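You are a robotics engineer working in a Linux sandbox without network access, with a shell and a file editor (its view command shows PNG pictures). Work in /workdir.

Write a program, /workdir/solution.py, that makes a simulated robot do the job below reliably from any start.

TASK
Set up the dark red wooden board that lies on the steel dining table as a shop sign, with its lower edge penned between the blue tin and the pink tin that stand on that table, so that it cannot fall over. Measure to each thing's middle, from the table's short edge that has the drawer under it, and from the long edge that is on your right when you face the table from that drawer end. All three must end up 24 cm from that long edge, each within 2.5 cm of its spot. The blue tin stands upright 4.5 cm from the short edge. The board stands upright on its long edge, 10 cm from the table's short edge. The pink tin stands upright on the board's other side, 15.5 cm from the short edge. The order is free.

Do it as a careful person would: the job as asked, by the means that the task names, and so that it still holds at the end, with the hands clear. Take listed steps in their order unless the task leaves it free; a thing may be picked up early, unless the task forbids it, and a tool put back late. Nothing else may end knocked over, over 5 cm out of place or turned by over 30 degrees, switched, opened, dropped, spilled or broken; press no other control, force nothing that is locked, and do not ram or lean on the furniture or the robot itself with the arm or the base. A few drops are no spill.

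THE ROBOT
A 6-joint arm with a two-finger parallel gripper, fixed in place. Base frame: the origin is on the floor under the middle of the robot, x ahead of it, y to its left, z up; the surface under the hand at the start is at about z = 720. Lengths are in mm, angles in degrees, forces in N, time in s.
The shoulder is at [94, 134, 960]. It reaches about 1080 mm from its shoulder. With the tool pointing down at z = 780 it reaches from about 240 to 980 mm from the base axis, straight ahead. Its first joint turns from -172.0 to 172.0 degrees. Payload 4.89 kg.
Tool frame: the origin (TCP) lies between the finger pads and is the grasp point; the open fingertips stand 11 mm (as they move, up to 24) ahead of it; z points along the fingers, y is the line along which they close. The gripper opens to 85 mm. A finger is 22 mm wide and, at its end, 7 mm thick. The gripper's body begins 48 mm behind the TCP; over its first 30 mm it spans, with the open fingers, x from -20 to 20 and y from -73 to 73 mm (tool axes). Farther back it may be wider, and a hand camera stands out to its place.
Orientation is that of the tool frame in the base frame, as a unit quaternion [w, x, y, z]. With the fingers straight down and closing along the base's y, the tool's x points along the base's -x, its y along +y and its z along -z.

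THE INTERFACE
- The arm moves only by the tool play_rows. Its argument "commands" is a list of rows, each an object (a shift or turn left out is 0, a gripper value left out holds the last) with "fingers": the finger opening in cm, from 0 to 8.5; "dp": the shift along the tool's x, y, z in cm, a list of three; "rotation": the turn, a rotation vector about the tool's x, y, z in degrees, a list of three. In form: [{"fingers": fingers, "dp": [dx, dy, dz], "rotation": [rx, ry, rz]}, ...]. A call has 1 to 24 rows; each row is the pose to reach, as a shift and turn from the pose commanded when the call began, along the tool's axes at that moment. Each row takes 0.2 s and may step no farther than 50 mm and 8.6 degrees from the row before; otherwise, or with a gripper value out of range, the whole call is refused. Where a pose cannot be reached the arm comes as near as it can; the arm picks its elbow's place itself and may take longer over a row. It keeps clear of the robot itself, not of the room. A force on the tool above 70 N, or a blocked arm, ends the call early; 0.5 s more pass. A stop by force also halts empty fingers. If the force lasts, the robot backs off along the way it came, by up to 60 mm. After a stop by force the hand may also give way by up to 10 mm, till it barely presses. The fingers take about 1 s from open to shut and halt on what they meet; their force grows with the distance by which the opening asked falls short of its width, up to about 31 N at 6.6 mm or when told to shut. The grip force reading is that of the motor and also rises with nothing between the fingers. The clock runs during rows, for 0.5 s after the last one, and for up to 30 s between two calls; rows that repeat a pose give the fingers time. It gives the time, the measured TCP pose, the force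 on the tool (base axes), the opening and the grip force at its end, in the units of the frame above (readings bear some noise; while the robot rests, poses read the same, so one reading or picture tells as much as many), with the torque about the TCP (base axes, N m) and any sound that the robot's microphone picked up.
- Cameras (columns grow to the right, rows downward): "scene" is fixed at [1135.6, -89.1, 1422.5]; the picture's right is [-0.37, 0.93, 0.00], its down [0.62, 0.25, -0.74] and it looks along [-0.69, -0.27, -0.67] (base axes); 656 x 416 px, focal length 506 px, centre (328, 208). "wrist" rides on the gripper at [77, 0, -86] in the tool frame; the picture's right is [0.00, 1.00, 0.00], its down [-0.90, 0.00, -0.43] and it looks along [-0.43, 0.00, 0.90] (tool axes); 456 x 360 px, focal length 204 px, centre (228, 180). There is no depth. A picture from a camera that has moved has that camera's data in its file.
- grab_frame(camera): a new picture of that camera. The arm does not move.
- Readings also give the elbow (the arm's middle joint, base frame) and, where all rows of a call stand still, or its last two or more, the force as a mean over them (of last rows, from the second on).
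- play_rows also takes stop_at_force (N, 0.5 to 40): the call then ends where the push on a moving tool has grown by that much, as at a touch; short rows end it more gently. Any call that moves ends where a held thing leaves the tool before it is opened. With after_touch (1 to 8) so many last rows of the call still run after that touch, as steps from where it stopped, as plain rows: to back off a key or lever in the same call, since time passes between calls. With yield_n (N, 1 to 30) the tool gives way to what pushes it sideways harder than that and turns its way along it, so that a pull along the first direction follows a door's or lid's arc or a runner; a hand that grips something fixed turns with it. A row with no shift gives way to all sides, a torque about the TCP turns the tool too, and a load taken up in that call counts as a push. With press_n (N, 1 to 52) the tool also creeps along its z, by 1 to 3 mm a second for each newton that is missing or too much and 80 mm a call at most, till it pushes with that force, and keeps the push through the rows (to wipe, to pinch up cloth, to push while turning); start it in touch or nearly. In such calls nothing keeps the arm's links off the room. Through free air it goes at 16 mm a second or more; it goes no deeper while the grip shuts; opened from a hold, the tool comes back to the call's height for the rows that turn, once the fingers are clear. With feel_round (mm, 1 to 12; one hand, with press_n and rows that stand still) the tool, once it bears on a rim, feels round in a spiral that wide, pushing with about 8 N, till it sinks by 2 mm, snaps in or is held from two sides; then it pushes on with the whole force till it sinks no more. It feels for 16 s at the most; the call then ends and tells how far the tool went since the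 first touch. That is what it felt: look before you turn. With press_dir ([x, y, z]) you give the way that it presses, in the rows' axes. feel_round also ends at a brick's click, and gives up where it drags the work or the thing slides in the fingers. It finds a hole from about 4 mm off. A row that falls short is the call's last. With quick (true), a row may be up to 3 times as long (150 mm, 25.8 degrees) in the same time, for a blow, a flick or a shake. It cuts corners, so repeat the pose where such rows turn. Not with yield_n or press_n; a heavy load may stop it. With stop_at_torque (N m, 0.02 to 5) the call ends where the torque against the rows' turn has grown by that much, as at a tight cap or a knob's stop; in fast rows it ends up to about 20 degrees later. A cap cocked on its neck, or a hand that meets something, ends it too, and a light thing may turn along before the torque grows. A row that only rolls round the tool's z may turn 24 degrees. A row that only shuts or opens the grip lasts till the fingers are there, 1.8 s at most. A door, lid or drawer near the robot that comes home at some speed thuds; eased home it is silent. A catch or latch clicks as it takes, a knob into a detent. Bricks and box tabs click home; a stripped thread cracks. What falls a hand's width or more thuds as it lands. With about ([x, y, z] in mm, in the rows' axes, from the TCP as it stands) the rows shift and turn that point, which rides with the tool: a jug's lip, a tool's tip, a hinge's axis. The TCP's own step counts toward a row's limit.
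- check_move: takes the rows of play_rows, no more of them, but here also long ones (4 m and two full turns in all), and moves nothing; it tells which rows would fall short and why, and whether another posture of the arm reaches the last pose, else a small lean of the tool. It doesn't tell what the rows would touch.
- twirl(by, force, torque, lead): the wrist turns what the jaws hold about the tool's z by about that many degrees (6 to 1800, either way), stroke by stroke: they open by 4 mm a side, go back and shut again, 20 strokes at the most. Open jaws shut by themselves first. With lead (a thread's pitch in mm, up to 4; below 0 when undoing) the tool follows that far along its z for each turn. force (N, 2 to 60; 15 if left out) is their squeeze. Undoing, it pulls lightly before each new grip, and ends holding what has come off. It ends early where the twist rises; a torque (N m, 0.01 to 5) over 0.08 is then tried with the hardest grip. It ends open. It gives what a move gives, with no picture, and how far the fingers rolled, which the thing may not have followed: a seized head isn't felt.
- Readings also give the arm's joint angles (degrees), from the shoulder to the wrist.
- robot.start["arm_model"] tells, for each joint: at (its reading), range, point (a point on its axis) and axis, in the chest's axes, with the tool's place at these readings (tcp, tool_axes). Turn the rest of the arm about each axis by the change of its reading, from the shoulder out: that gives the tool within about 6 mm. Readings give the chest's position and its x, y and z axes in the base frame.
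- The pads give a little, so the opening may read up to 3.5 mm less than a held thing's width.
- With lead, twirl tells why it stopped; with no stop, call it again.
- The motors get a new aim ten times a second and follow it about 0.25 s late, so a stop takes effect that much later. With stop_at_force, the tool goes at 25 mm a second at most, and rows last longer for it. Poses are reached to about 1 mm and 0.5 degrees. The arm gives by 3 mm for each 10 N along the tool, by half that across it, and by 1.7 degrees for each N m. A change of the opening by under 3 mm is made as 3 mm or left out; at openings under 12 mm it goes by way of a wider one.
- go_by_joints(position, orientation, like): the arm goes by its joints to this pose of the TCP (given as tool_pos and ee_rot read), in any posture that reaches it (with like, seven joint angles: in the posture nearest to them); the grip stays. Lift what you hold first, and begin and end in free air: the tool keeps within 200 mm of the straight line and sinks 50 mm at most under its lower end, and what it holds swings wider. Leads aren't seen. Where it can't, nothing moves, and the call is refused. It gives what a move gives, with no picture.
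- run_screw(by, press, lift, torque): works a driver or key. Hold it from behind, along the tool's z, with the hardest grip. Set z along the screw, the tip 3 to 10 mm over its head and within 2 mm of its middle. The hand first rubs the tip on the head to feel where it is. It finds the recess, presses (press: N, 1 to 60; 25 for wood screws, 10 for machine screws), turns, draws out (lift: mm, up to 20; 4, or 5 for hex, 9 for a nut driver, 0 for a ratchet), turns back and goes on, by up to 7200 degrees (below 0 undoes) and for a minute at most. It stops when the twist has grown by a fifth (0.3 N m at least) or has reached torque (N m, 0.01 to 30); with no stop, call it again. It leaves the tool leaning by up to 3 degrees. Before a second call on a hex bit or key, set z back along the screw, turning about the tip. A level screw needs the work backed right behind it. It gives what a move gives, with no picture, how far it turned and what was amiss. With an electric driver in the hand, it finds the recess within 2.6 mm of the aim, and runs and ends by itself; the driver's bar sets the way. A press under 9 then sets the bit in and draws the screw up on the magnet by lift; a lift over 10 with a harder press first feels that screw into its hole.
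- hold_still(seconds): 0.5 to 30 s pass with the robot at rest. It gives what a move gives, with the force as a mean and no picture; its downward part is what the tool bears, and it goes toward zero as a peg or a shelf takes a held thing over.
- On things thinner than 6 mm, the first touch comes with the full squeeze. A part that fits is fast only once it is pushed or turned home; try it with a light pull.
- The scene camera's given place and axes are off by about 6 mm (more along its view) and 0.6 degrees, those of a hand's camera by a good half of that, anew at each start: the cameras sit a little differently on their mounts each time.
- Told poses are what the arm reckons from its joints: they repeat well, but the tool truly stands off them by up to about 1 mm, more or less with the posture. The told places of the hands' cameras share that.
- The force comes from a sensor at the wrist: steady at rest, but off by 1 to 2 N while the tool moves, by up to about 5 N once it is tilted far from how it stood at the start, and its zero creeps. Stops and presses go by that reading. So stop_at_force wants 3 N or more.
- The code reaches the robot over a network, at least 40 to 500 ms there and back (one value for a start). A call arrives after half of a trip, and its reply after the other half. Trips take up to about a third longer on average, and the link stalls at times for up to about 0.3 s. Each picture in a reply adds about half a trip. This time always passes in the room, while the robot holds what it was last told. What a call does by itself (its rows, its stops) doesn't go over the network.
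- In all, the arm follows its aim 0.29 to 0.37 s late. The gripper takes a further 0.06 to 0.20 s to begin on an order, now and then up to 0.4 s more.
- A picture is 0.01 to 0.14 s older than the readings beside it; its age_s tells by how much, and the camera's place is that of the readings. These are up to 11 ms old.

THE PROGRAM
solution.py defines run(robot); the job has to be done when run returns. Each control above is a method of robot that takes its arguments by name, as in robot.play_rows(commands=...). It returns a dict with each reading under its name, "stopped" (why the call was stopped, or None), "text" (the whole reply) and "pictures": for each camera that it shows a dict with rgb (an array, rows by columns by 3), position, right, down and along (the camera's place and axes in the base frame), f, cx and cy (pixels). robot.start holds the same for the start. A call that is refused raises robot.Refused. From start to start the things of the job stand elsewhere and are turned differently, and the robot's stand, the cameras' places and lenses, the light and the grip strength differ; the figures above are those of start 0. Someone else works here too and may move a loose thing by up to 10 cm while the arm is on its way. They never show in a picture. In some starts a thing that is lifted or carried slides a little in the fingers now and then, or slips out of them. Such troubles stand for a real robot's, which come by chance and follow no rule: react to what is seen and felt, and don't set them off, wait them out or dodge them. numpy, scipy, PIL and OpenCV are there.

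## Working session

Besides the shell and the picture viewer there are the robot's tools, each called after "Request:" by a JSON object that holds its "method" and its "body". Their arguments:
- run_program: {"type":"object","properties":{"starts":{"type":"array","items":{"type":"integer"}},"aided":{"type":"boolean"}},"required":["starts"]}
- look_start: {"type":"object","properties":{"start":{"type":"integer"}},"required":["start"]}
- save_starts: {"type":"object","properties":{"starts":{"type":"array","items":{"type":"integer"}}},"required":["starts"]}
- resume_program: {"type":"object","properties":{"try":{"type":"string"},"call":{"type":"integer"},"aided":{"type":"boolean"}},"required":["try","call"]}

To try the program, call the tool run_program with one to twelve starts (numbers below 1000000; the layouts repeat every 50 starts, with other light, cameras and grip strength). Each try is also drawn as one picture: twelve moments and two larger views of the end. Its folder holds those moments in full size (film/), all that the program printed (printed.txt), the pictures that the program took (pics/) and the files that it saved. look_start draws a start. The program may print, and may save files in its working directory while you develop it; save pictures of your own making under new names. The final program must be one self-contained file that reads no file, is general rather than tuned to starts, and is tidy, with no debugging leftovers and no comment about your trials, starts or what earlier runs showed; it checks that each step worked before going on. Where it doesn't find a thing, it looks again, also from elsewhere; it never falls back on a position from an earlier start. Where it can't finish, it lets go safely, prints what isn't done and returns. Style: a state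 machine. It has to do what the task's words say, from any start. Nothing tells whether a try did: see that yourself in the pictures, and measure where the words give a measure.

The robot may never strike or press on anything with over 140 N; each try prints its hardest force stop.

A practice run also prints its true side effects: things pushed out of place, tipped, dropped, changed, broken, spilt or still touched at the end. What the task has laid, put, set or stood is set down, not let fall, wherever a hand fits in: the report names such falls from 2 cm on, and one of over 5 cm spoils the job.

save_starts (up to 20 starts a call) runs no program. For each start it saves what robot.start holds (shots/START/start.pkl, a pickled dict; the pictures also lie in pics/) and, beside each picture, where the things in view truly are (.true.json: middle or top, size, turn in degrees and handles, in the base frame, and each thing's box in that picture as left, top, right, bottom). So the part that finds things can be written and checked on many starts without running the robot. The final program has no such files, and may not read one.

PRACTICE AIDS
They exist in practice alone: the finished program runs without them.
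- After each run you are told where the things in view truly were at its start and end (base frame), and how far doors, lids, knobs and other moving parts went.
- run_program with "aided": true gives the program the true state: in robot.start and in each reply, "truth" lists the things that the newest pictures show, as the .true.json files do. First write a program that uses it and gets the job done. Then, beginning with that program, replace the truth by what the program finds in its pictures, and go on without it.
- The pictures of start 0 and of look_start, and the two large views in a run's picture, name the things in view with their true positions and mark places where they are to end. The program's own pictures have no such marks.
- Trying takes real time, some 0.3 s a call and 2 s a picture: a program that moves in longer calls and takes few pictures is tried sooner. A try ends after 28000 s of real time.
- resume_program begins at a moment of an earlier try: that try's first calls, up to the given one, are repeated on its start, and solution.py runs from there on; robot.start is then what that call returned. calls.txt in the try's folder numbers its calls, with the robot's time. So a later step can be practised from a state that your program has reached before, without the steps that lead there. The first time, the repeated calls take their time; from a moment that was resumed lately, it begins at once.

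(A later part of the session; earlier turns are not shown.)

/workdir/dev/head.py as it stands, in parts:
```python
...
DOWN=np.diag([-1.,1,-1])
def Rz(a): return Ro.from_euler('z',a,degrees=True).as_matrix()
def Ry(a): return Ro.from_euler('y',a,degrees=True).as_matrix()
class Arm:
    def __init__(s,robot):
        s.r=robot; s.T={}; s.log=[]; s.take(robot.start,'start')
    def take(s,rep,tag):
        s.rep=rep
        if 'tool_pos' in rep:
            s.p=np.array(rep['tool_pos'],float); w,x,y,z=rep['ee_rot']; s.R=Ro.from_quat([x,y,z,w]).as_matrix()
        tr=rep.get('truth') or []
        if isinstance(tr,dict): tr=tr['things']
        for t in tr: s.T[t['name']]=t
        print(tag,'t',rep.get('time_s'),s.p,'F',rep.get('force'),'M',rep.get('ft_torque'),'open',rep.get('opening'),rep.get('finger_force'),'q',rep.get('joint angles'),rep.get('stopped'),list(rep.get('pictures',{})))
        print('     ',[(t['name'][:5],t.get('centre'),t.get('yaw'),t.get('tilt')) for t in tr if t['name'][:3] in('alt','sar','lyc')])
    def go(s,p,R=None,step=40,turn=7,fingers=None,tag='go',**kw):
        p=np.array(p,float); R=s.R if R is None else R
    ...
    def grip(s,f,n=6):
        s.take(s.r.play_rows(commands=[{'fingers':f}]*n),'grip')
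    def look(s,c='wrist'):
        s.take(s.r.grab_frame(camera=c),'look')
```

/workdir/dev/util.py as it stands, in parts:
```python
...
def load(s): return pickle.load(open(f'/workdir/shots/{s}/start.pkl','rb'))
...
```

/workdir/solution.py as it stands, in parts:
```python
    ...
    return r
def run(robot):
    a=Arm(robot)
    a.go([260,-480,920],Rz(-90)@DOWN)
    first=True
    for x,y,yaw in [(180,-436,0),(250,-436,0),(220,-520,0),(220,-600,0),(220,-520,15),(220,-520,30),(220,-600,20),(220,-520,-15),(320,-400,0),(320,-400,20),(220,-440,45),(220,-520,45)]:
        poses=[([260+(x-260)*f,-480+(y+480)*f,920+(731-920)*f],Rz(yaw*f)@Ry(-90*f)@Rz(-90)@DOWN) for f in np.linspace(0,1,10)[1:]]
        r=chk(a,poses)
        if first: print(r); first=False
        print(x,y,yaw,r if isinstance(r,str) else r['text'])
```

```bash
cd /workdir; python3 - <<'E'
s=open('dev/head.py').read()
s=s.replace("""        print(tag,'t',rep.get('time_s'),s.p,'F',rep.get('force'),'M',rep.get('ft_torque'),'open',rep.get('opening'),rep.get('finger_force'),'q',rep.get('joint angles'),rep.get('stopped'),list(rep.get('pictures',{})))
        print('     ',[(t['name'][:5],t.get('centre'),t.get('yaw'),t.get('tilt')) for t in tr if t['name'][:3] in('alt','sar','lyc')])
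""","""        if tag=='look':
            for c,p in rep['pictures'].items(): s.log.append(dict(cam=c,pic=p,p=s.p,R=s.R,truth=tr,opening=s.o))
            pickle.dump(s.log,open('views.pkl','wb'))
            return
        s.o=rep.get('opening')
        if tag!='go' or rep['stopped']: print(tag,rep.get('time_s'),s.p,'F',rep.get('force'),'o',rep.get('opening'),rep.get('finger_force'),(rep.get('stopped') or '')[:50],*[(t['name'][:1],*[int(v) for v in t.get('centre')],t.get('yaw'),t.get('tilt')) for t in tr if t['name'][:3] in s.watch])
""").replace("s.r=robot;","s.r=robot; s.watch=['alt'];")
s+='''    def path(s,poses,tag='path',**kw):
        rows=[{'dp':list(s.R.T@(np.array(p)-s.p)/10),'rotation':list(Ro.from_matrix(s.R.T@R).as_rotvec(degrees=True))} for p,R in poses]
        s.take(s.r.play_rows(commands=rows,**kw),tag)
        return s.rep
    def view(s,x,y,h,psi):
        R=Rz(psi)@DOWN
        s.go(np.array([x,y,720+h])-R@[77,0,-86],R); s.look()
'''
open('dev/head.py','w').write(s)
s+='''
def run(robot):
    a=Arm(robot); T=a.T
    e=T['dining table end']['top']; ex=e[0]-100; gy=e[1]
    B=lambda:np.array(T['altar tablet']['centre'])
    b=B()
    a.view(b[0]-110,b[1],400,0)
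    a.view(b[0]-60,b[1]+90,300,-90)
    a.view(b[0],b[1]-100,300,90)
    a.view(ex+20,gy-60,400,0)
    a.view(ex+80,gy+100,330,-90)
    b=B()
    a.view(b[0]-50,b[1],200,0)
    b=B()
    a.go([b[0],b[1],770],DOWN); a.look()
    b=B()
    a.go([b[0],b[1],770],DOWN)
    a.go([b[0],b[1],745],DOWN,step=4,stop_at_force=5,tag='touch')
    p=a.p.copy()
    a.path([(p,DOWN)]*6,press_n=10,tag='press')
    p=a.p.copy()
    a.path([(p+[-10*i,0,0],DOWN) for i in range(1,16)],press_n=10,tag='drag')
    p=a.p.copy()
    a.path([(p+[0,0,0],Rz(3*i)@DOWN) for i in range(1,11)],press_n=10,tag='turn')
    p=a.p.copy()
    a.path([(p+[0,(gy-p[1])*i/15,0],Rz(30-2*i)@DOWN) for i in range(1,16)],press_n=10,tag='dragturn')
    a.go(a.p+[0,0,30],DOWN,tag='up')
    b=B()
    a.go([b[0]+90,b[1],785],DOWN)
    a.go([b[0]+90,b[1],738],DOWN,step=15,stop_at_force=10); a.look()
    a.go([ex+18+73.6+40,gy,738],DOWN,step=15,tag='push'); a.look()
    a.go([ex+18+73.6,gy,738],DOWN,step=6,tag='push')
    a.go(a.p+[10,0,0],DOWN)
    a.go(a.p+[0,0,80],DOWN); a.look()
    b=B()
    V=Rz(-90)@DOWN; H=Ry(-90)@V
    a.go([ex+20,b[1]-60,860],V,fingers=5.0)
    a.go([ex-50,b[1]-60,830],Ry(-55)@V)
    a.go([ex-85,b[1]-30,760],Ry(-80)@V)
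    a.go([ex-85,b[1],731],H,tag='level'); a.look(); a.look('scene')
    print(a.rep.get('joint angles'))
    a.go([ex-28,b[1],731],H,step=10,stop_at_force=6,tag='in'); a.look()
    a.grip(0); a.look()
    b=B(); piv=np.array([b[0]+62.5,b[1],720.]); arm=a.p-piv
    for lo in (0,30,60):
        a.path([(piv+[(ex+89-piv[0])*t/90,0,min(4,t/3)]+Ry(t)@arm,Ry(t)@H) for t in np.arange(lo+3,lo+31,3)],tag='pivot'); a.look()
    a.go(a.p-[0,0,15],V,step=3,stop_at_force=6,tag='down')
    a.grip(6.0)
    a.go(a.p+[0,0,100],V,step=15,tag='up'); a.look(); a.look('scene')
    for name,x,R in(('sardines tin',45,DOWN),('lychees tin',155,Rz(-179)@DOWN)):
        a.watch=[name[:3]]
        G=Rz(-70)@DOWN
        t=np.array(T[name]['centre'])
        a.go([t[0],t[1],920],G,fingers=8.5); a.look()
        t=np.array(T[name]['centre'])
        a.go([t[0],t[1],830]); a.look()
        t=np.array(T[name]['centre'])
        a.go([t[0],t[1],830])
        a.go([t[0],t[1],765],step=10,stop_at_force=10); a.look()
        a.grip(0)
        a.go([t[0],t[1],795],step=10,tag='lift'); a.look()
        if a.rep.get('stopped'): pass
        w=[ex+130,gy-160] if x<100 else [ex+250,gy]
        a.go([*w,795],R,step=20,tag='carry')
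        if x<100: a.go([ex+42,gy-140,795],R,step=20,tag='carry')
        a.go([ex+x,gy,795],R,step=20,tag='carry'); a.look()
        a.go([ex+x,gy,755],R,step=4,stop_at_force=6,tag='down')
        a.grip(8.5)
        a.go(a.p+[0,0,140],R,step=20,tag='up'); a.look()
    a.view(ex+100,gy+130,300,-90)
    a.look('scene')
'''
open('solution.py','w').write(s)
E
```

```text
(no output)
```

Request:
{"method": "run_program", "body": {"starts": [0], "aided": true}}

```text
start 0: the program crashed; ended at 66 s after 42 calls; force stops 0; side effects: none; picture: runs/006_start0/film.png
truly, at the start (base frame, mm): sardines tin middle [720.0, -590.0, 760.0], turned 80.0 degrees; dining table end top [380.0, -420.0, 720.0], turned -90.0 degrees; altar tablet middle [697.0, -300.0, 731.0], turned -90.0 degrees; lychees tin middle [737.0, -113.0, 760.0], turned -173.0 degrees; used rice bowl middle [460.0, -80.0, 747.0], turned -90.0 degrees
truly, at the end (base frame, mm): sardines tin middle [720.0, -590.0, 760.0], turned 80.0 degrees; dining table end top [380.0, -420.0, 720.0], turned -90.0 degrees; altar tablet middle [298.0, -364.0, 731.0], turned -96.0 degrees; lychees tin middle [737.0, -113.0, 760.0], turned -173.0 degrees; table drawer middle [442.0, -300.0, 623.0], slid to 0.0 (shut 0.0, open 255.0); used rice bowl middle [460.0, -80.0, 747.0], turned -90.0 degrees
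truly, parts that move: table drawer slides from 0 (shut) to 255 (open) mm: 0 at the start, 0 to 0 on the way, 0 at the end
start 0.0 [541.8  17.4 952.4] F [0.0, 0.0, 0.0] o 85.2 0.0  ('a', 697, -300, 731, -90.0, 90)
touch 29.4 [ 614.6 -286.2  753.4] F [-0.7, -0.5, 1.6] o 85.2 0.2 stopped in row 7: the force on the tool changed by ('a', 608, -285, 731, -90.0, 90)
press 31.4 [ 614.6 -286.4  753.3] F [-2.7, 1.1, 10.4] o 85.7 0.4  ('a', 608, -285, 731, -90.0, 90)
drag 35.1 [ 467.  -287.2  753.1] F [3.1, 1.1, 10.0] o 85.7 0.3  ('a', 461, -286, 731, -90.0, 90)
turn 37.8 [ 464.9 -286.8  752.2] F [0.3, 0.5, 9.4] o 86.9 3.1  ('a', 458, -287, 731, -83.0, 90)
dragturn 39.9 [ 465.8 -337.4  753.3] F [0.3, -0.4, 2.6] o 85.7 1.3 stopped in row 8: the held thing left the tool; th ('a', 459, -335, 731, -93.0, 90)
up 41.4 [ 465.5 -336.7  782.5] F [0.1, -0.1, 0.1] o 85.2 0.0  ('a', 459, -335, 731, -93.0, 90)
push 48.9 [ 411.3 -420.6  737.7] F [0.1, -0.3, 0.5] o 85.2 0.0  ('a', 338, -366, 731, -96.0, 90)
push 51.3 [ 371.8 -420.5  737.9] F [-0.2, 0.0, 0.5] o 85.2 0.0  ('a', 298, -364, 731, -96.0, 90)
level 61.7 [ 230.1 -424.4  830.6] F [-1.1, 0.7, 0.2] o 50.3 0.0  ('a', 298, -364, 731, -96.0, 90)
None
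in 62.8 [ 230.1 -424.4  830.6] F [-1.2, 0.9, 0.3] o 50.3 0.1  ('a', 298, -364, 731, -96.0, 90)
grip 65.5 [ 230.1 -424.4  830.6] F [-1.2, 0.7, 0.1] o 0.0 23.8  ('a', 298, -364, 731, -96.0, 90)
Traceback (most recent call last):
  File "solution.py", line 91, in run
    a.path([(piv+[(ex+89-piv[0])*t/90,0,min(4,t/3)]+Ry(t)@arm,Ry(t)@H) for t in np.arange(lo+3,lo+31,3)],tag='pivot'); a.look()
    ~~~~~~^^^^^^^^^^^^^^^^^^^^^^^^^^^^^^^^^^^^^^^^^^^^^^^^^^^^^^^^^^^^^^^^^^^^^^^^^^^^^^^^^^^^^^^^^^^^^^^^^^^^^^^^^^^
  File "solution.py", line 41, in path
    s.take(s.r.play_rows(commands=rows,**kw),tag)
           ~~~~~~~~~~~~~^^^^^^^^^^^^^^^^^^^^
Refused: row 1 steps farther than a row can; nothing moved
```

```bash
cd /workdir; ls runs/006_start0 runs/006_start0/film; cat > dev/mont.py <<'E'
import sys,pickle,numpy as np,cv2
L=pickle.load(open(sys.argv[1]+'/views.pkl','rb'))
W=[v for v in L if v['cam']=='wrist']
idx=[int(i) for i in sys.argv[2:]] or range(len(W))
ims=[cv2.putText(W[i]['pic']['rgb'].copy(),str(i),(5,15),0,0.5,(0,255,0)) for i in idx]
while len(ims)%3: ims.append(ims[0]*0)
cv2.imwrite('/workdir/pics/t.png',np.vstack([np.hstack(ims[i:i+3]) for i in range(0,len(ims),3)])[...,::-1])
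E
python3 dev/mont.py runs/006_start0
```

```text
runs/006_start0:
calls.txt
film
film.png
pics
printed.txt
solution.py
views.pkl

runs/006_start0/film:
00_0s.png
01_6s.png
02_12s.png
03_17s.png
04_24s.png
05_29s.png
06_35s.png
07_41s.png
08_49s.png
09_57s.png
10_62s.png
11_66s.png
```

View /workdir/pics/t.png

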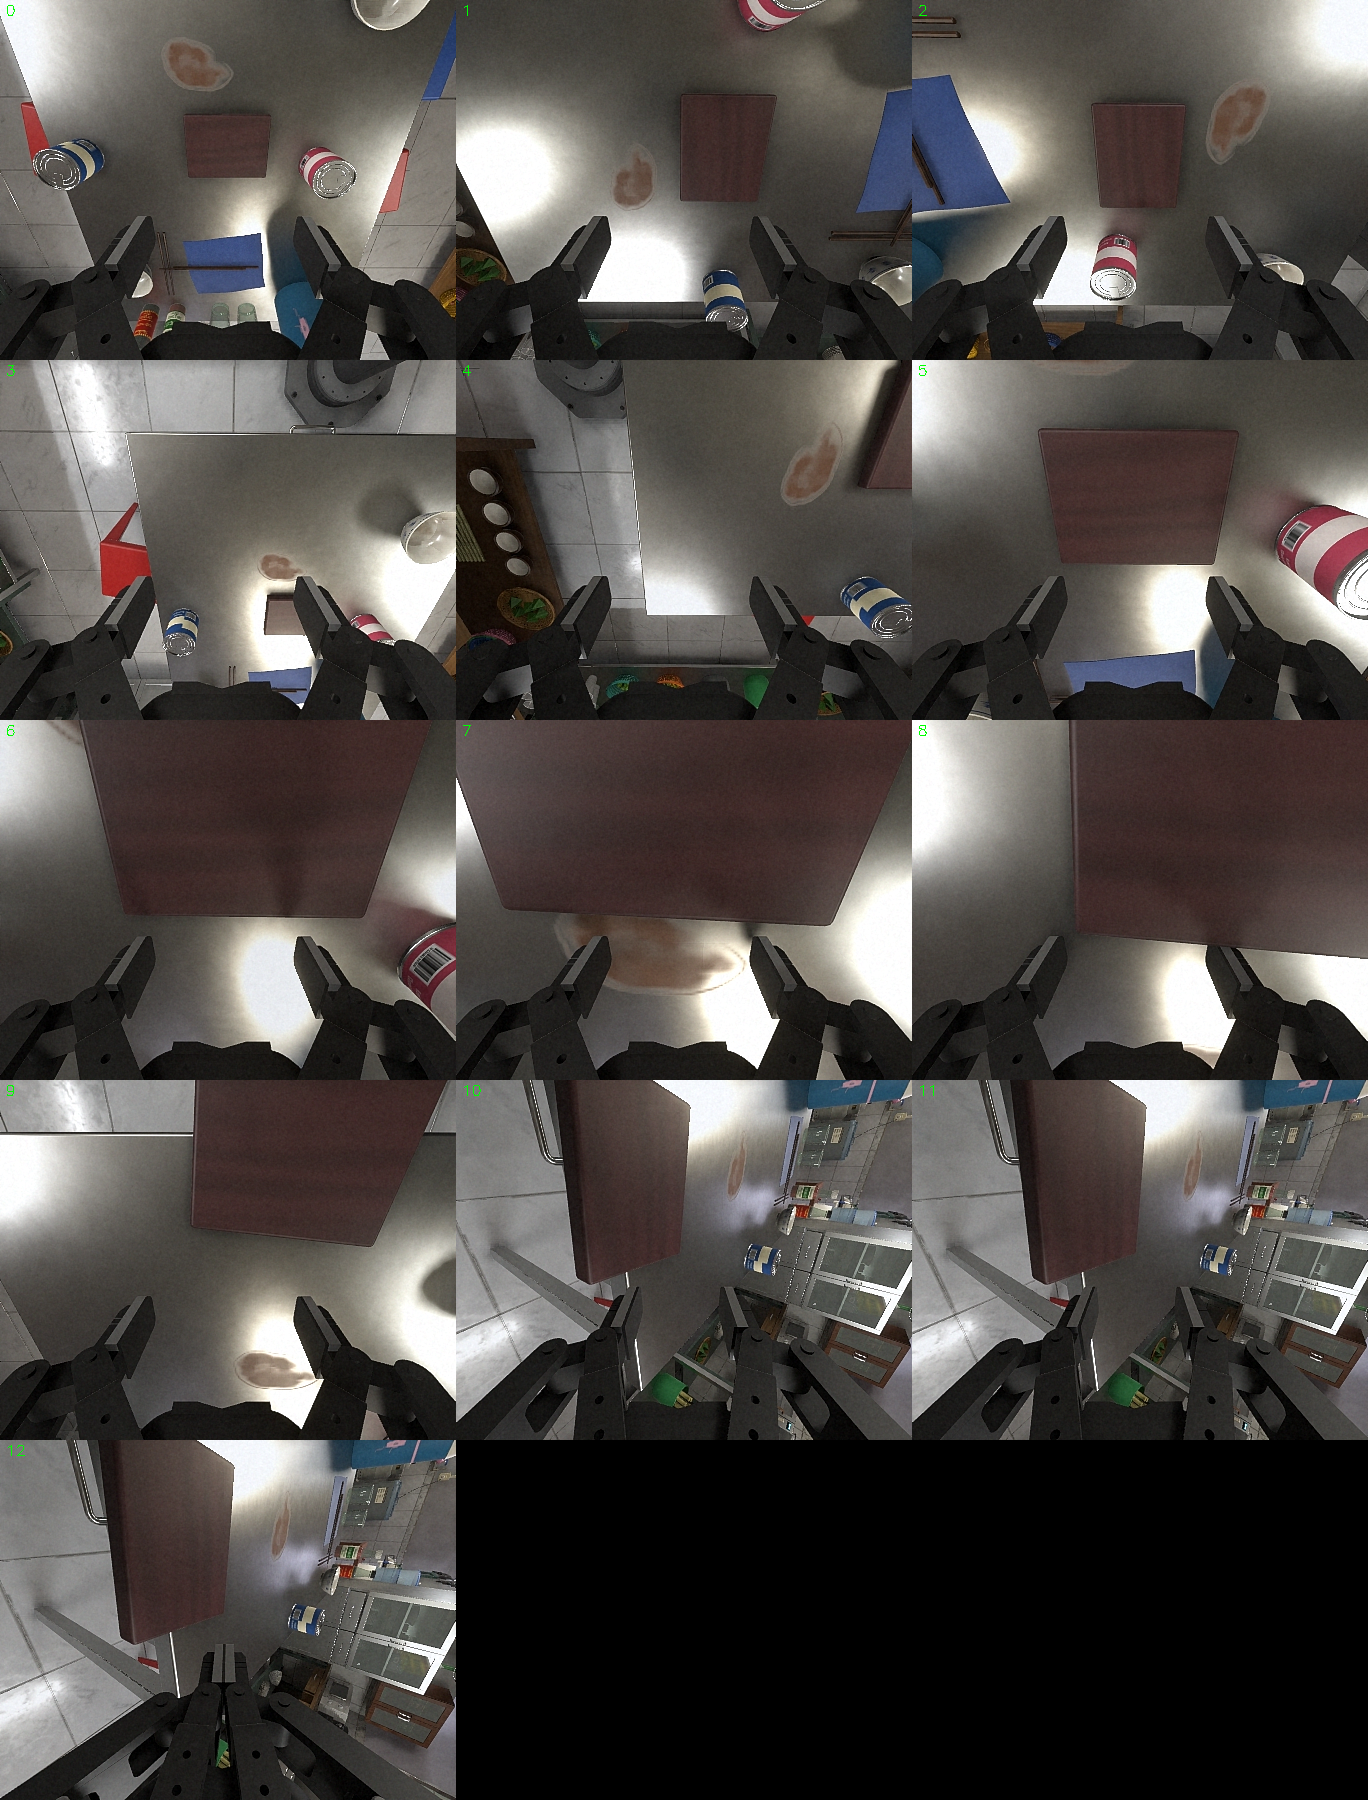

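View /workdir/runs/006_start0/film.png

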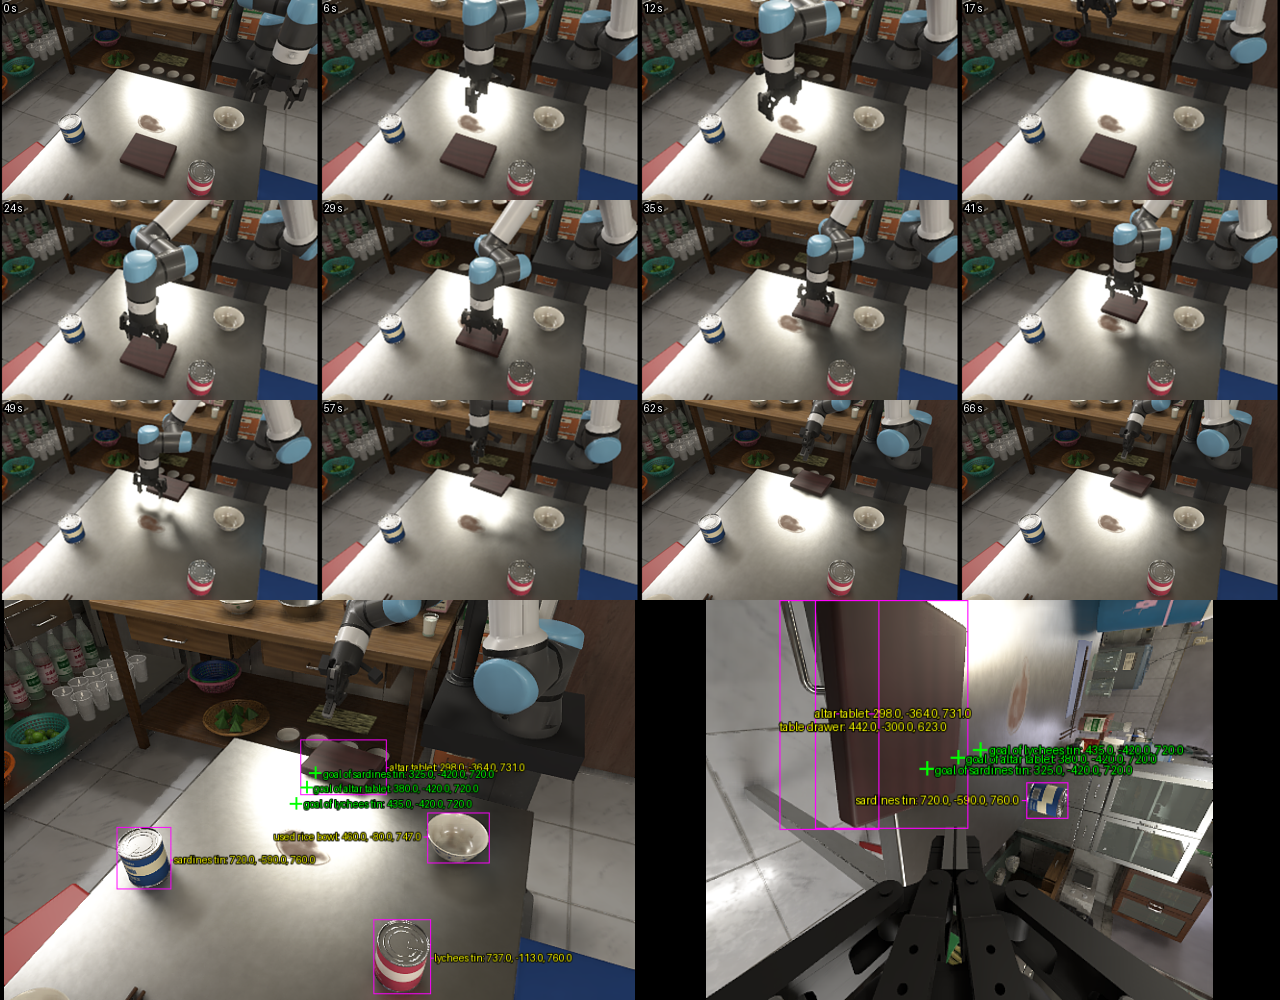

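```bash
cd /workdir; python3 - <<'E'
s=open('dev/head.py').read()
s+='''
import re
def chk(a,poses):
    rows=[{'dp':list(a.R.T@(np.array(p)-a.p)/10),'rotation':list(Ro.from_matrix(a.R.T@R).as_rotvec(degrees=True))} for p,R in poses]
    try: r=a.r.check_move(commands=rows)
    except a.r.Refused as e: return 'REF '+str(e)
    return r['text']
def run(robot):
    a=Arm(robot)
    V=Rz(-90)@DOWN
    a.go([330,-500,900],V)
    out=[]
    for ex in (280,330,380):
      for y in (-270,-330,-380,-420,-470,-520,-570):
        for yaw in (0,15,30):
            piv=np.array([ex+80,y,720.])
            poses=[]
            Z=Rz(yaw)
            for t in (90,75,60,45,30,15,0):
                poses.append((piv+Ry(t)@(np.array([-110,0,11])+Z@[-45,0,0]),Ry(t)@Z@Ry(-90)@V))
            for t in (0,15,30,45,60,75,90):
                poses.append((piv+Ry(t)@(np.array([-110,0,11])),Ry(t)@Z@Ry(-90)@V))
            r=chk(a,poses)
            out.append((ex,y,yaw,poses,r))
            print(ex,y,yaw,'ok' if 'every' in r else r[18:110])
    pickle.dump(out,open('chk.pkl','wb'))
'''
open('solution.py','w').write(s)
E
```

```text
(no output)
```

Request:
{"method": "run_program", "body": {"starts": [0], "aided": true}}

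```text
start 0: the program ran to its end; ended at 9 s after 64 calls; force stops 0; side effects: none; picture: runs/007_start0/film.png
truly, at the start (base frame, mm): sardines tin middle [720.0, -590.0, 760.0], turned 80.0 degrees; dining table end top [380.0, -420.0, 720.0], turned -90.0 degrees; altar tablet middle [697.0, -300.0, 731.0], turned -90.0 degrees; lychees tin middle [737.0, -113.0, 760.0], turned -173.0 degrees; used rice bowl middle [460.0, -80.0, 747.0], turned -90.0 degrees
truly, at the end (base frame, mm): sardines tin middle [720.0, -590.0, 760.0], turned 80.0 degrees; dining table end top [380.0, -420.0, 720.0], turned -90.0 degrees; altar tablet middle [697.0, -300.0, 731.0], turned -90.0 degrees; lychees tin middle [737.0, -113.0, 760.0], turned -173.0 degrees; table drawer middle [442.0, -300.0, 623.0], slid to 0.0 (shut 0.0, open 255.0)
truly, parts that move: table drawer slides from 0 (shut) to 255 (open) mm: 0 at the start, 0 to 0 on the way, 0 at the end
 o 85.2 0.0  ('a', 697, -300, 731, -90.0, 90)
280 -270 0 row 5, 6, 7, 8, 9, 10, 11, 12, 13, 14 (row 5: the arm would meet the robot's body; short by 
280 -270 15 row 4, 5, 6, 7, 8, 9, 10, 11 (row 4: the arm would meet the robot's body; short by 4.0 mm an
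280 -270 30 row 5, 6, 7, 8, 9, 10 (row 5: the arm would meet the robot's body; short by 5.0 mm and 2.0 d
280 -330 0 row 4, 5, 6, 7, 8, 9, 10, 11 (row 4: the arm would meet the robot's body; short by 5.0 mm an
280 -330 15 row 5, 6, 7, 8, 9, 10 (row 5: the arm would meet the robot's body; short by 10.0 mm and 4.0 
280 -330 30 ok
280 -380 0 row 5, 6, 7, 8, 9, 10 (row 5: the arm would meet the robot's body; short by 41.0 mm and 15.0
280 -380 15 row 5, 6, 7, 8, 9, 10 (row 5: the arm would meet the robot's body; short by 13.0 mm and 5.0 
280 -380 30 ok
280 -420 0 row 5, 6, 7, 8, 9, 10 (row 5: the arm would meet the robot's body; short by 17.0 mm and 6.0 
280 -420 15 ok
280 -420 30 ok
280 -470 0 row 5, 6, 7, 8, 9 (row 5: the arm would meet the robot's body; short by 15.0 mm and 6.0 degr
280 -470 15 ok
280 -470 30 ok
280 -520 0 ok
280 -520 15 ok
280 -520 30 ok
280 -570 0 ok
280 -570 15 ok
280 -570 30 ok
330 -270 0 row 6, 7, 8, 9, 10 (row 6: the arm would meet the robot's body; short by 43.0 mm and 16.0 de
330 -270 15 row 5, 6, 7, 8, 9, 10 (row 5: the arm would meet the robot's body; short by 14.0 mm and 5.0 
330 -270 30 ok
330 -330 0 row 5, 6, 7, 8, 9, 10 (row 5: the arm would meet the robot's body; short by 22.0 mm and 8.0 
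330 -330 15 row 6, 7 (row 6: the arm would meet the robot's body; short by 29.0 mm and 11.0 degrees; ano
330 -330 30 ok
330 -380 0 row 6, 7, 8, 9 (row 6: the arm would meet the robot's body; short by 40.0 mm and 15.0 degree
330 -380 15 ok
330 -380 30 ok
330 -420 0 row 6, 7 (row 6: the arm would meet the robot's body; short by 28.0 mm and 11.0 degrees; ano
330 -420 15 ok
330 -420 30 ok
330 -470 0 ok
330 -470 15 ok
330 -470 30 ok
330 -520 0 ok
330 -520 15 ok
330 -520 30 ok
330 -570 0 ok
330 -570 15 ok
330 -570 30 ok
380 -270 0 row 6, 7, 8, 9 (row 6: the arm would meet the robot's body; short by 27.0 mm and 10.0 degree
380 -270 15 ok
380 -270 30 ok
380 -330 0 row 6, 7 (row 6: the arm would meet the robot's body; short by 27.0 mm and 10.0 degrees; ano
380 -330 15 ok
380 -330 30 ok
380 -380 0 ok
380 -380 15 ok
380 -380 30 ok
380 -420 0 ok
380 -420 15 ok
380 -420 30 ok
380 -470 0 ok
380 -470 15 ok
380 -470 30 ok
380 -520 0 ok
380 -520 15 ok
380 -520 30 ok
380 -570 0 ok
380 -570 15 ok
380 -570 30 ok
```

```bash
cd /workdir; python3 - <<'E'
s=open('dev/head.py').read()
s+='''
def run(robot):
    a=Arm(robot); T=a.T
    e=T['dining table end']['top']; ex=e[0]-100; gy=e[1]
    B=lambda:np.array(T['altar tablet']['centre'])
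    b=B()
    a.view(b[0]-110,b[1],400,0)
    a.view(b[0]-220,b[1]-230,380,30)
    a.view(b[0]-200,b[1]+130,380,-90)
    a.view(ex+20,gy-60,380,0)
    b=B()
    a.view(b[0]-50,b[1],200,0)
    b=B()
    a.go([b[0],b[1],770],DOWN); a.look()
    b=B()
    a.go([b[0],b[1],770],DOWN)
    a.go([b[0],b[1],745],DOWN,step=4,stop_at_force=5,tag='touch')
    p=a.p.copy()
    a.path([(p,DOWN)]*3,press_n=8,tag='press')
    for w in ([ex+300,b[1]],[ex+200,gy]):
        p=a.p.copy(); d=np.array([*w,p[2]])-p; n=int(np.linalg.norm(d)/15)+1
        a.path([(p+d*i/n,DOWN) for i in range(1,n+1)],press_n=8,tag='drag')
    a.go(a.p+[0,0,30],DOWN,tag='up'); a.look()
    b=B()
    a.go([b[0]+90,b[1],785],DOWN)
    a.go([b[0]+90,b[1],738],DOWN,step=15,stop_at_force=10); a.look()
    a.go([ex+18+73.6,gy,738],DOWN,step=12,tag='push')
    a.go(a.p+[10,0,0],DOWN)
    a.go(a.p+[0,0,80],DOWN)
    a.view(ex-20,gy,260,0)
    b=B()
    V=Rz(-90)@DOWN; Z=Rz(20); H=Z@Ry(-90)@V
    piv=np.array([b[0]+62.5,b[1],720.]); arm=np.array([ex-31,b[1]-10,731])-piv
    back=arm+Z@[-50,0,0]
    a.go(piv+Ry(90)@back,Ry(90)@H,fingers=5.0)
    a.path([(piv+Ry(t)@back,Ry(t)@H) for t in [*range(84,-1,-6),0]],tag='level'); print(a.rep['joint angles']); a.look(); a.look('scene')
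    a.go(piv+arm,H,step=10,stop_at_force=6,tag='in'); a.look()
    a.grip(0)
    for lo in (0,30,60):
        a.path([(piv+[(ex+89-piv[0])*t/90,0,min(4,t/3)]+Ry(t)@arm,Ry(t)@H) for t in np.arange(lo+3,lo+31,3)],tag='pivot')
        if a.rep['stopped']: a.look(); a.look('scene'); a.grip(5); a.look('scene'); return
    a.look()
    a.go(a.p-[0,0,15],step=3,stop_at_force=6,tag='down')
    a.grip(6.0)
    a.go(a.p+[0,0,100],step=15,tag='up')
    a.view(ex+20,gy,330,0); a.view(ex+200,gy+60,330,-120)
    for name,x,R in(('sardines tin',45,DOWN),('lychees tin',155,Rz(-179)@DOWN)):
        a.watch=[name[:3]]
        G=Rz(-70 if x>100 else 0)@DOWN
        t=np.array(T[name]['centre'])
        a.go([t[0],t[1],920],G,fingers=8.5); a.look()
        t=np.array(T[name]['centre'])
        a.go([t[0],t[1],830]); a.look()
        t=np.array(T[name]['centre'])
        a.go([t[0],t[1],830])
        a.go([t[0],t[1],765],step=10,stop_at_force=10); a.look()
        a.grip(0)
        a.go([t[0],t[1],795],step=10,tag='lift')
        for w in ([[ex+150,gy-160],[ex+38,gy-150],[ex+38,gy]] if x<100 else [[ex+250,gy],[ex+162,gy]]):
            if not a.rep['stopped']: a.go([*w,795],R,step=20,tag='carry')
        if a.rep['stopped']: a.look(); a.grip(8.5); a.go(a.p+[0,0,140]); a.look(); continue
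        a.go([ex+x,gy,795],R,step=20,tag='carry'); a.look()
        a.go([ex+x,gy,755],R,step=4,stop_at_force=6,tag='down')
        a.grip(8.5)
        a.go(a.p+[0,0,140],R,step=20,tag='up'); a.look()
    a.view(ex+100,gy+130,300,-90)
    a.view(ex+10,gy,330,0)
    a.look('scene')
'''
open('solution.py','w').write(s)
open('dev/exp3.py','w').write(s)
E
```

```text
(no output)
```

Request:
{"method": "run_program", "body": {"starts": [0,16,3], "aided": true}}

```text
start 0: the program ran to its end; ended at 131 s after 78 calls; force stops 0; side effects: none; picture: runs/008_start0/film.png
truly, at the start (base frame, mm): sardines tin middle [720.0, -590.0, 760.0], turned 80.0 degrees; dining table end top [380.0, -420.0, 720.0], turned -90.0 degrees; altar tablet middle [697.0, -300.0, 731.0], turned -90.0 degrees; lychees tin middle [737.0, -113.0, 760.0], turned -173.0 degrees; used rice bowl middle [460.0, -80.0, 747.0], turned -90.0 degrees
truly, at the end (base frame, mm): sardines tin middle [490.0, -584.0, 760.0], turned 77.0 degrees; dining table end top [380.0, -420.0, 720.0], turned -90.0 degrees; altar tablet middle [381.0, -421.0, 782.0], turned -90.0 degrees; lychees tin middle [616.0, -310.0, 760.0], turned 134.0 degrees; table drawer middle [442.0, -300.0, 623.0], slid to 0.0 (shut 0.0, open 255.0); used rice bowl middle [460.0, -80.0, 747.0], turned -90.0 degrees
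truly, parts that move: table drawer slides from 0 (shut) to 255 (open) mm: 0 at the start, 0 to 0 on the way, 0 at the end
0.0, 90)
touch 21.0 [ 696.7 -300.1  753.8] F [0.3, -0.4, 1.4] o 85.2 0.0 stopped in row 7: the force on the tool changed by ('a', 697, -300, 731, -90.0, 90)
press 22.3 [ 696.8 -300.4  753.5] F [-0.9, 0.1, 7.8] o 85.7 0.5  ('a', 698, -300, 731, -90.0, 90)
drag 24.6 [ 582.3 -299.8  753.2] F [3.8, 0.9, 8.0] o 85.7 0.3  ('a', 583, -300, 731, -91.0, 90)
drag 27.5 [ 479.7 -419.5  753.1] F [3.4, 2.4, 8.0] o 85.7 0.8  ('a', 480, -419, 731, -90.0, 90)
up 28.6 [ 478.4 -419.4  779.3] F [-0.8, -0.8, -1.0] o 85.2 0.0  ('a', 480, -419, 731, -90.0, 90)
push 37.5 [ 371.4 -420.2  737.7] F [0.0, -0.3, 0.0] o 85.2 0.1  ('a', 298, -420, 731, -90.0, 90)
level 49.4 [ 201.5 -447.8  731.5] F [-0.6, -1.0, 0.2] o 50.3 0.0  ('a', 298, -420, 731, -90.0, 90)
[-113.6, 57.5, 0.0, 98.1, 65.6, 43.6, -90.3]
in 52.6 [ 249.  -429.2  731. ] F [-1.2, -0.4, -0.3] o 50.3 0.1  ('a', 298, -420, 731, -90.0, 90)
grip 55.2 [ 248.7 -429.4  731.8] F [-1.9, -1.6, 2.3] o 21.9 31.2  ('a', 298, -420, 731, -90.0, 90)
pivot 57.9 [ 272.9 -430.5  788.1] F [-1.4, -0.7, -2.3] o 21.9 30.3  ('a', 315, -421, 763, -90.0, 60)
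pivot 60.6 [ 320.1 -430.   826.7] F [-0.9, -0.1, -2.1] o 21.9 30.9  ('a', 345, -421, 783, -90.0, 30)
pivot 63.3 [ 379.6 -430.3  835.5] F [-0.7, -1.0, -0.8] o 21.9 30.7  ('a', 380, -422, 785, -90.0, 1)
down 64.7 [ 379.8 -430.   832.8] F [0.0, -0.9, 0.1] o 21.9 31.1 stopped in row 4: the force on the tool changed by ('a', 380, -422, 783, -90.0, 1)
grip 67.2 [ 379.7 -430.   832.8] F [0.1, -0.6, 0.9] o 60.4 0.0  ('a', 381, -421, 782, -90.0, 0)
up 69.5 [ 379.5 -429.4  933. ] F [0.5, -0.8, -0.6] o 60.4 0.0  ('a', 381, -421, 782, -90.0, 0)
grip 91.4 [ 721.2 -590.7  768.1] F [-0.3, 2.1, 6.8] o 75.1 30.1  ('s', 721, -591, 760, 80.0, 0)
lift 92.9 [ 719.5 -589.3  791.7] F [-0.5, 0.6, -4.5] o 75.1 29.8  ('s', 719, -590, 784, 80.0, 0)
carry 96.7 [ 431.1 -581.4  795.3] F [-0.1, -0.3, 0.4] o 26.9 1.4 stopped in row 16: the held thing left the tool; t ('s', 490, -584, 760, 77.0, 0)
grip 99.9 [ 431.1 -581.3  795.4] F [0.1, -0.4, 0.4] o 85.2 0.0  ('s', 490, -584, 760, 77.0, 0)
grip 114.3 [ 737.3 -113.8  767.9] F [1.9, -0.6, 5.1] o 74.8 30.2  ('l', 737, -113, 760, -174.0, 0)
lift 115.8 [ 736.2 -112.5  791.9] F [-0.4, -0.5, -5.8] o 74.5 28.3  ('l', 736, -112, 783, -174.0, 1)
carry 119.4 [ 573.  -357.2  794.9] F [0.3, 0.3, 0.1] o 34.0 1.1 stopped in row 16: the held thing left the tool; t ('l', 616, -310, 760, 134.0, 0)
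grip 122.7 [ 572.9 -357.3  794.9] F [0.5, -0.1, 0.1] o 84.8 0.2  ('l', 616, -310, 760, 134.0, 0)

start 16: the program ran to its end; ended at 149 s after 85 calls; force stops 0; side effects: none; picture: runs/008_start16/film.png
truly, at the start (base frame, mm): sardines tin middle [817.0, -457.0, 760.0], turned 101.0 degrees; dining table end top [480.0, -270.0, 720.0], turned -90.0 degrees; altar tablet middle [797.0, -150.0, 731.0], turned -90.0 degrees; lychees tin middle [862.0, 113.0, 760.0], turned 149.0 degrees; used rice bowl middle [560.0, 70.0, 747.0], turned -90.0 degrees; table drawer middle [542.0, -150.0, 623.0], slid to 0.0 (shut 0.0, open 255.0)
truly, at the end (base frame, mm): sardines tin middle [425.0, -270.0, 760.0], turned 101.0 degrees; dining table end top [480.0, -270.0, 720.0], turned -90.0 degrees; altar tablet middle [479.0, -270.0, 782.0], turned -90.0 degrees; lychees tin middle [535.0, -270.0, 760.0], turned 40.0 degrees; table drawer middle [542.0, -150.0, 623.0], slid to 0.0 (shut 0.0, open 255.0); used rice bowl middle [560.0, 70.0, 747.0], turned -90.0 degrees
truly, parts that move: table drawer slides from 0 (shut) to 255 (open) mm: 0 at the start, 0 to 0 on the way, 0 at the end
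55.7 [ 348.5 -280.   731. ] F [-0.8, 2.4, 0.4] o 21.8 41.9  ('a', 398, -270, 731, -90.0, 90)
pivot 58.4 [ 373.  -279.8  789.3] F [-0.6, 1.7, -2.1] o 21.8 41.9  ('a', 416, -270, 765, -90.0, 60)
pivot 61.1 [ 420.  -280.2  826.2] F [-0.2, 0.7, -1.7] o 21.8 41.9  ('a', 444, -271, 783, -90.0, 30)
pivot 63.8 [ 479.5 -280.2  835.4] F [-0.7, 0.3, -0.5] o 21.8 41.4  ('a', 479, -270, 786, -90.0, 0)
down 65.2 [ 479.5 -280.2  832.4] F [-0.7, 0.6, -0.1] o 21.8 41.6 stopped in row 3: the force on the tool changed by ('a', 479, -270, 783, -90.0, 0)
grip 67.7 [ 479.5 -280.2  832.4] F [-0.5, 0.9, 1.2] o 60.1 0.1  ('a', 479, -270, 782, -90.0, 0)
up 70.0 [ 479.4 -280.   932.2] F [-0.8, 0.3, 0.8] o 60.1 0.0  ('a', 479, -270, 782, -90.0, 0)
grip 92.2 [ 817.1 -456.8  767.4] F [-2.7, 1.8, 5.6] o 74.9 41.8  ('s', 817, -457, 760, 101.0, 0)
lift 93.7 [ 816.8 -456.6  792. ] F [-0.3, -0.2, -4.1] o 74.9 41.3  ('s', 817, -457, 785, 101.0, 1)
carry 97.5 [ 529.5 -430.8  793.7] F [0.0, -0.2, -4.4] o 74.9 40.4  ('s', 530, -431, 786, 102.0, 0)
carry 99.7 [ 417.8 -419.9  794.8] F [0.1, -0.1, -4.4] o 74.9 40.9  ('s', 418, -420, 787, 101.0, 1)
carry 102.1 [ 418.4 -270.2  794.6] F [-0.1, -0.2, -4.1] o 74.9 40.8  ('s', 418, -270, 787, 102.0, 1)
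carry 103.2 [ 424.8 -269.6  795.2] F [-0.8, -0.1, -4.2] o 74.9 40.5  ('s', 425, -269, 788, 101.0, 1)
down 106.0 [ 425.2 -270.5  768. ] F [-0.7, 0.2, -1.3] o 74.9 40.4 stopped in row 10: the force on the tool changed b ('s', 425, -270, 760, 101.0, 1)
grip 108.3 [ 425.3 -270.5  768. ] F [-0.3, -0.1, 0.2] o 85.0 0.1  ('s', 425, -270, 760, 101.0, 0)
up 110.8 [ 425.1 -270.1  907.8] F [-0.5, 0.0, -0.3] o 85.0 0.1  ('s', 425, -270, 760, 101.0, 0)
grip 123.8 [861.7 113.1 767.2] F [-0.3, 1.7, 3.8] o 74.9 41.7  ('l', 862, 113, 760, 149.0, 0)
lift 125.4 [861.  113.3 792. ] F [-0.6, -0.1, -3.8] o 74.9 41.1  ('l', 861, 113, 785, 149.0, 0)
carry 130.9 [ 630.2 -270.3  796.7] F [-0.1, 0.0, -4.1] o 74.9 41.0  ('l', 630, -270, 789, 40.0, 0)
carry 132.8 [ 542.  -269.7  794.2] F [-0.6, -0.4, -4.0] o 74.9 40.9  ('l', 541, -270, 787, 40.0, 0)
carry 133.9 [ 535.  -269.8  795. ] F [0.0, -0.1, -4.4] o 74.9 40.7  ('l', 535, -270, 788, 40.0, 0)
down 136.6 [ 535.4 -270.6  767.5] F [-0.1, -0.1, -2.2] o 74.9 41.3 stopped in row 10: the force on the tool changed b ('l', 535, -271, 760, 40.0, 0)
grip 138.7 [ 534.5 -270.   767.5] F [-0.4, -0.3, -0.2] o 85.0 0.0  ('l', 535, -270, 760, 40.0, 0)
up 141.2 [ 535.3 -270.1  907.7] F [-0.1, -0.3, -0.3] o 85.0 0.1  ('l', 535, -270, 760, 40.0, 0)

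start 3: the program ran to its end; ended at 151 s after 85 calls; force stops 0; side effects: none; picture: runs/008_start3/film.png
truly, at the start (base frame, mm): sardines tin middle [760.0, -572.0, 760.0], turned -8.0 degrees; dining table end top [430.0, -420.0, 720.0], turned -90.0 degrees; altar tablet middle [747.0, -300.0, 731.0], turned -90.0 degrees; lychees tin middle [782.0, -90.0, 760.0], turned 25.0 degrees
truly, at the end (base frame, mm): sardines tin middle [375.0, -420.0, 760.0], turned -8.0 degrees; altar tablet middle [430.0, -420.0, 782.0], turned -90.0 degrees; lychees tin middle [486.0, -420.0, 760.0], turned -84.0 degrees; table drawer middle [492.0, -300.0, 623.0], slid to 0.0 (shut 0.0, open 255.0); used rice bowl middle [510.0, -80.0, 747.0], turned -90.0 degrees
truly, parts that move: table drawer slides from 0 (shut) to 255 (open) mm: 0 at the start, 0 to 0 on the way, 0 at the end

grip 57.8 [ 298.6 -429.5  731.1] F [-6.9, -4.0, -0.9] o 22.1 44.2  ('a', 348, -420, 731, -90.0, 90)
pivot 60.5 [ 322.  -430.3  789.2] F [-5.5, -2.1, -2.9] o 22.1 44.6  ('a', 365, -420, 765, -90.0, 60)
pivot 63.3 [ 370.4 -429.3  825.6] F [-3.4, -0.8, -1.9] o 22.1 43.9  ('a', 395, -419, 783, -89.0, 30)
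pivot 66.0 [ 429.2 -430.   835.5] F [-1.2, 1.2, -1.3] o 22.1 43.7  ('a', 430, -420, 787, -90.0, 0)
down 67.5 [ 429.4 -430.   831.8] F [-0.6, 1.2, -0.7] o 22.1 43.7 stopped in row 4: the force on the tool changed by ('a', 430, -420, 783, -90.0, 0)
grip 70.0 [ 429.4 -430.1  831.9] F [-0.3, 1.2, 0.5] o 60.0 0.0  ('a', 430, -420, 782, -90.0, 0)
up 72.5 [ 429.5 -430.6  931.5] F [-0.8, 1.1, -0.2] o 60.0 0.1  ('a', 430, -420, 782, -90.0, 0)
grip 95.0 [ 759.2 -572.1  766.2] F [-1.7, -1.4, 2.4] o 75.2 43.0  ('s', 760, -572, 760, -8.0, 0)
lift 96.5 [ 760.1 -571.9  793.6] F [-0.4, 0.3, -4.8] o 75.2 43.3  ('s', 761, -571, 787, -8.0, 0)
carry 100.5 [ 480.3 -580.2  794.7] F [0.1, -0.3, -4.1] o 75.2 43.4  ('s', 481, -580, 788, -8.0, 0)
carry 102.6 [ 367.7 -570.   794.3] F [-0.3, 0.3, -4.0] o 75.2 43.1  ('s', 368, -570, 788, -8.0, 0)
carry 105.2 [ 367.4 -420.6  795.5] F [-0.6, -0.5, -3.9] o 75.2 43.0  ('s', 368, -421, 789, -8.0, 0)
carry 106.3 [ 375.5 -419.5  794.8] F [-0.9, 0.2, -3.8] o 75.2 43.2  ('s', 376, -420, 788, -8.0, 0)
down 108.9 [ 374.8 -419.7  766.6] F [-0.3, 0.1, -1.9] o 75.2 43.3 stopped in row 10: the force on the tool changed b ('s', 375, -420, 760, -8.0, 0)
grip 111.3 [ 374.8 -419.7  766.6] F [-0.5, 0.2, 0.3] o 85.1 0.1  ('s', 375, -420, 760, -8.0, 0)
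up 113.6 [ 375.  -420.3  907. ] F [-0.5, 0.1, -0.6] o 85.1 0.0  ('s', 375, -420, 760, -8.0, 0)
grip 126.4 [782.4 -90.2 766.6] F [-2.5, -0.2, 5.8] o 75.2 43.6  ('l', 783, -90, 760, 25.0, 0)
lift 128.0 [781.9 -89.8 793. ] F [-0.3, 0.1, -4.7] o 73.6 36.5  ('l', 783, -90, 785, 25.0, 0)
carry 133.0 [ 579.3 -420.1  795.3] F [0.0, 0.2, -4.5] o 73.6 36.1  ('l', 580, -420, 787, -84.0, 0)
carry 134.9 [ 492.2 -419.8  795.2] F [0.1, -0.2, -4.3] o 73.6 36.2  ('l', 492, -420, 787, -84.0, 0)
carry 136.1 [ 485.  -419.8  794.8] F [-0.4, 0.1, -4.1] o 73.6 36.1  ('l', 485, -419, 787, -84.0, 0)
down 138.6 [ 485.4 -420.4  768.4] F [0.2, 0.0, -1.9] o 73.6 36.4 stopped in row 9: the force on the tool changed by ('l', 486, -420, 760, -84.0, 0)
grip 141.0 [ 485.4 -420.3  768.4] F [-0.4, 0.6, -0.1] o 85.1 0.1  ('l', 486, -420, 760, -84.0, 0)
up 143.3 [ 484.9 -419.8  908. ] F [-0.5, 0.5, -0.4] o 85.1 0.1  ('l', 486, -420, 760, -84.0, 0)
```

```bash
cd /workdir; python3 dev/mont.py runs/008_start3 1 2 8 12 13 14 15 16 18 21 23 24
```

```text
(no output)
```

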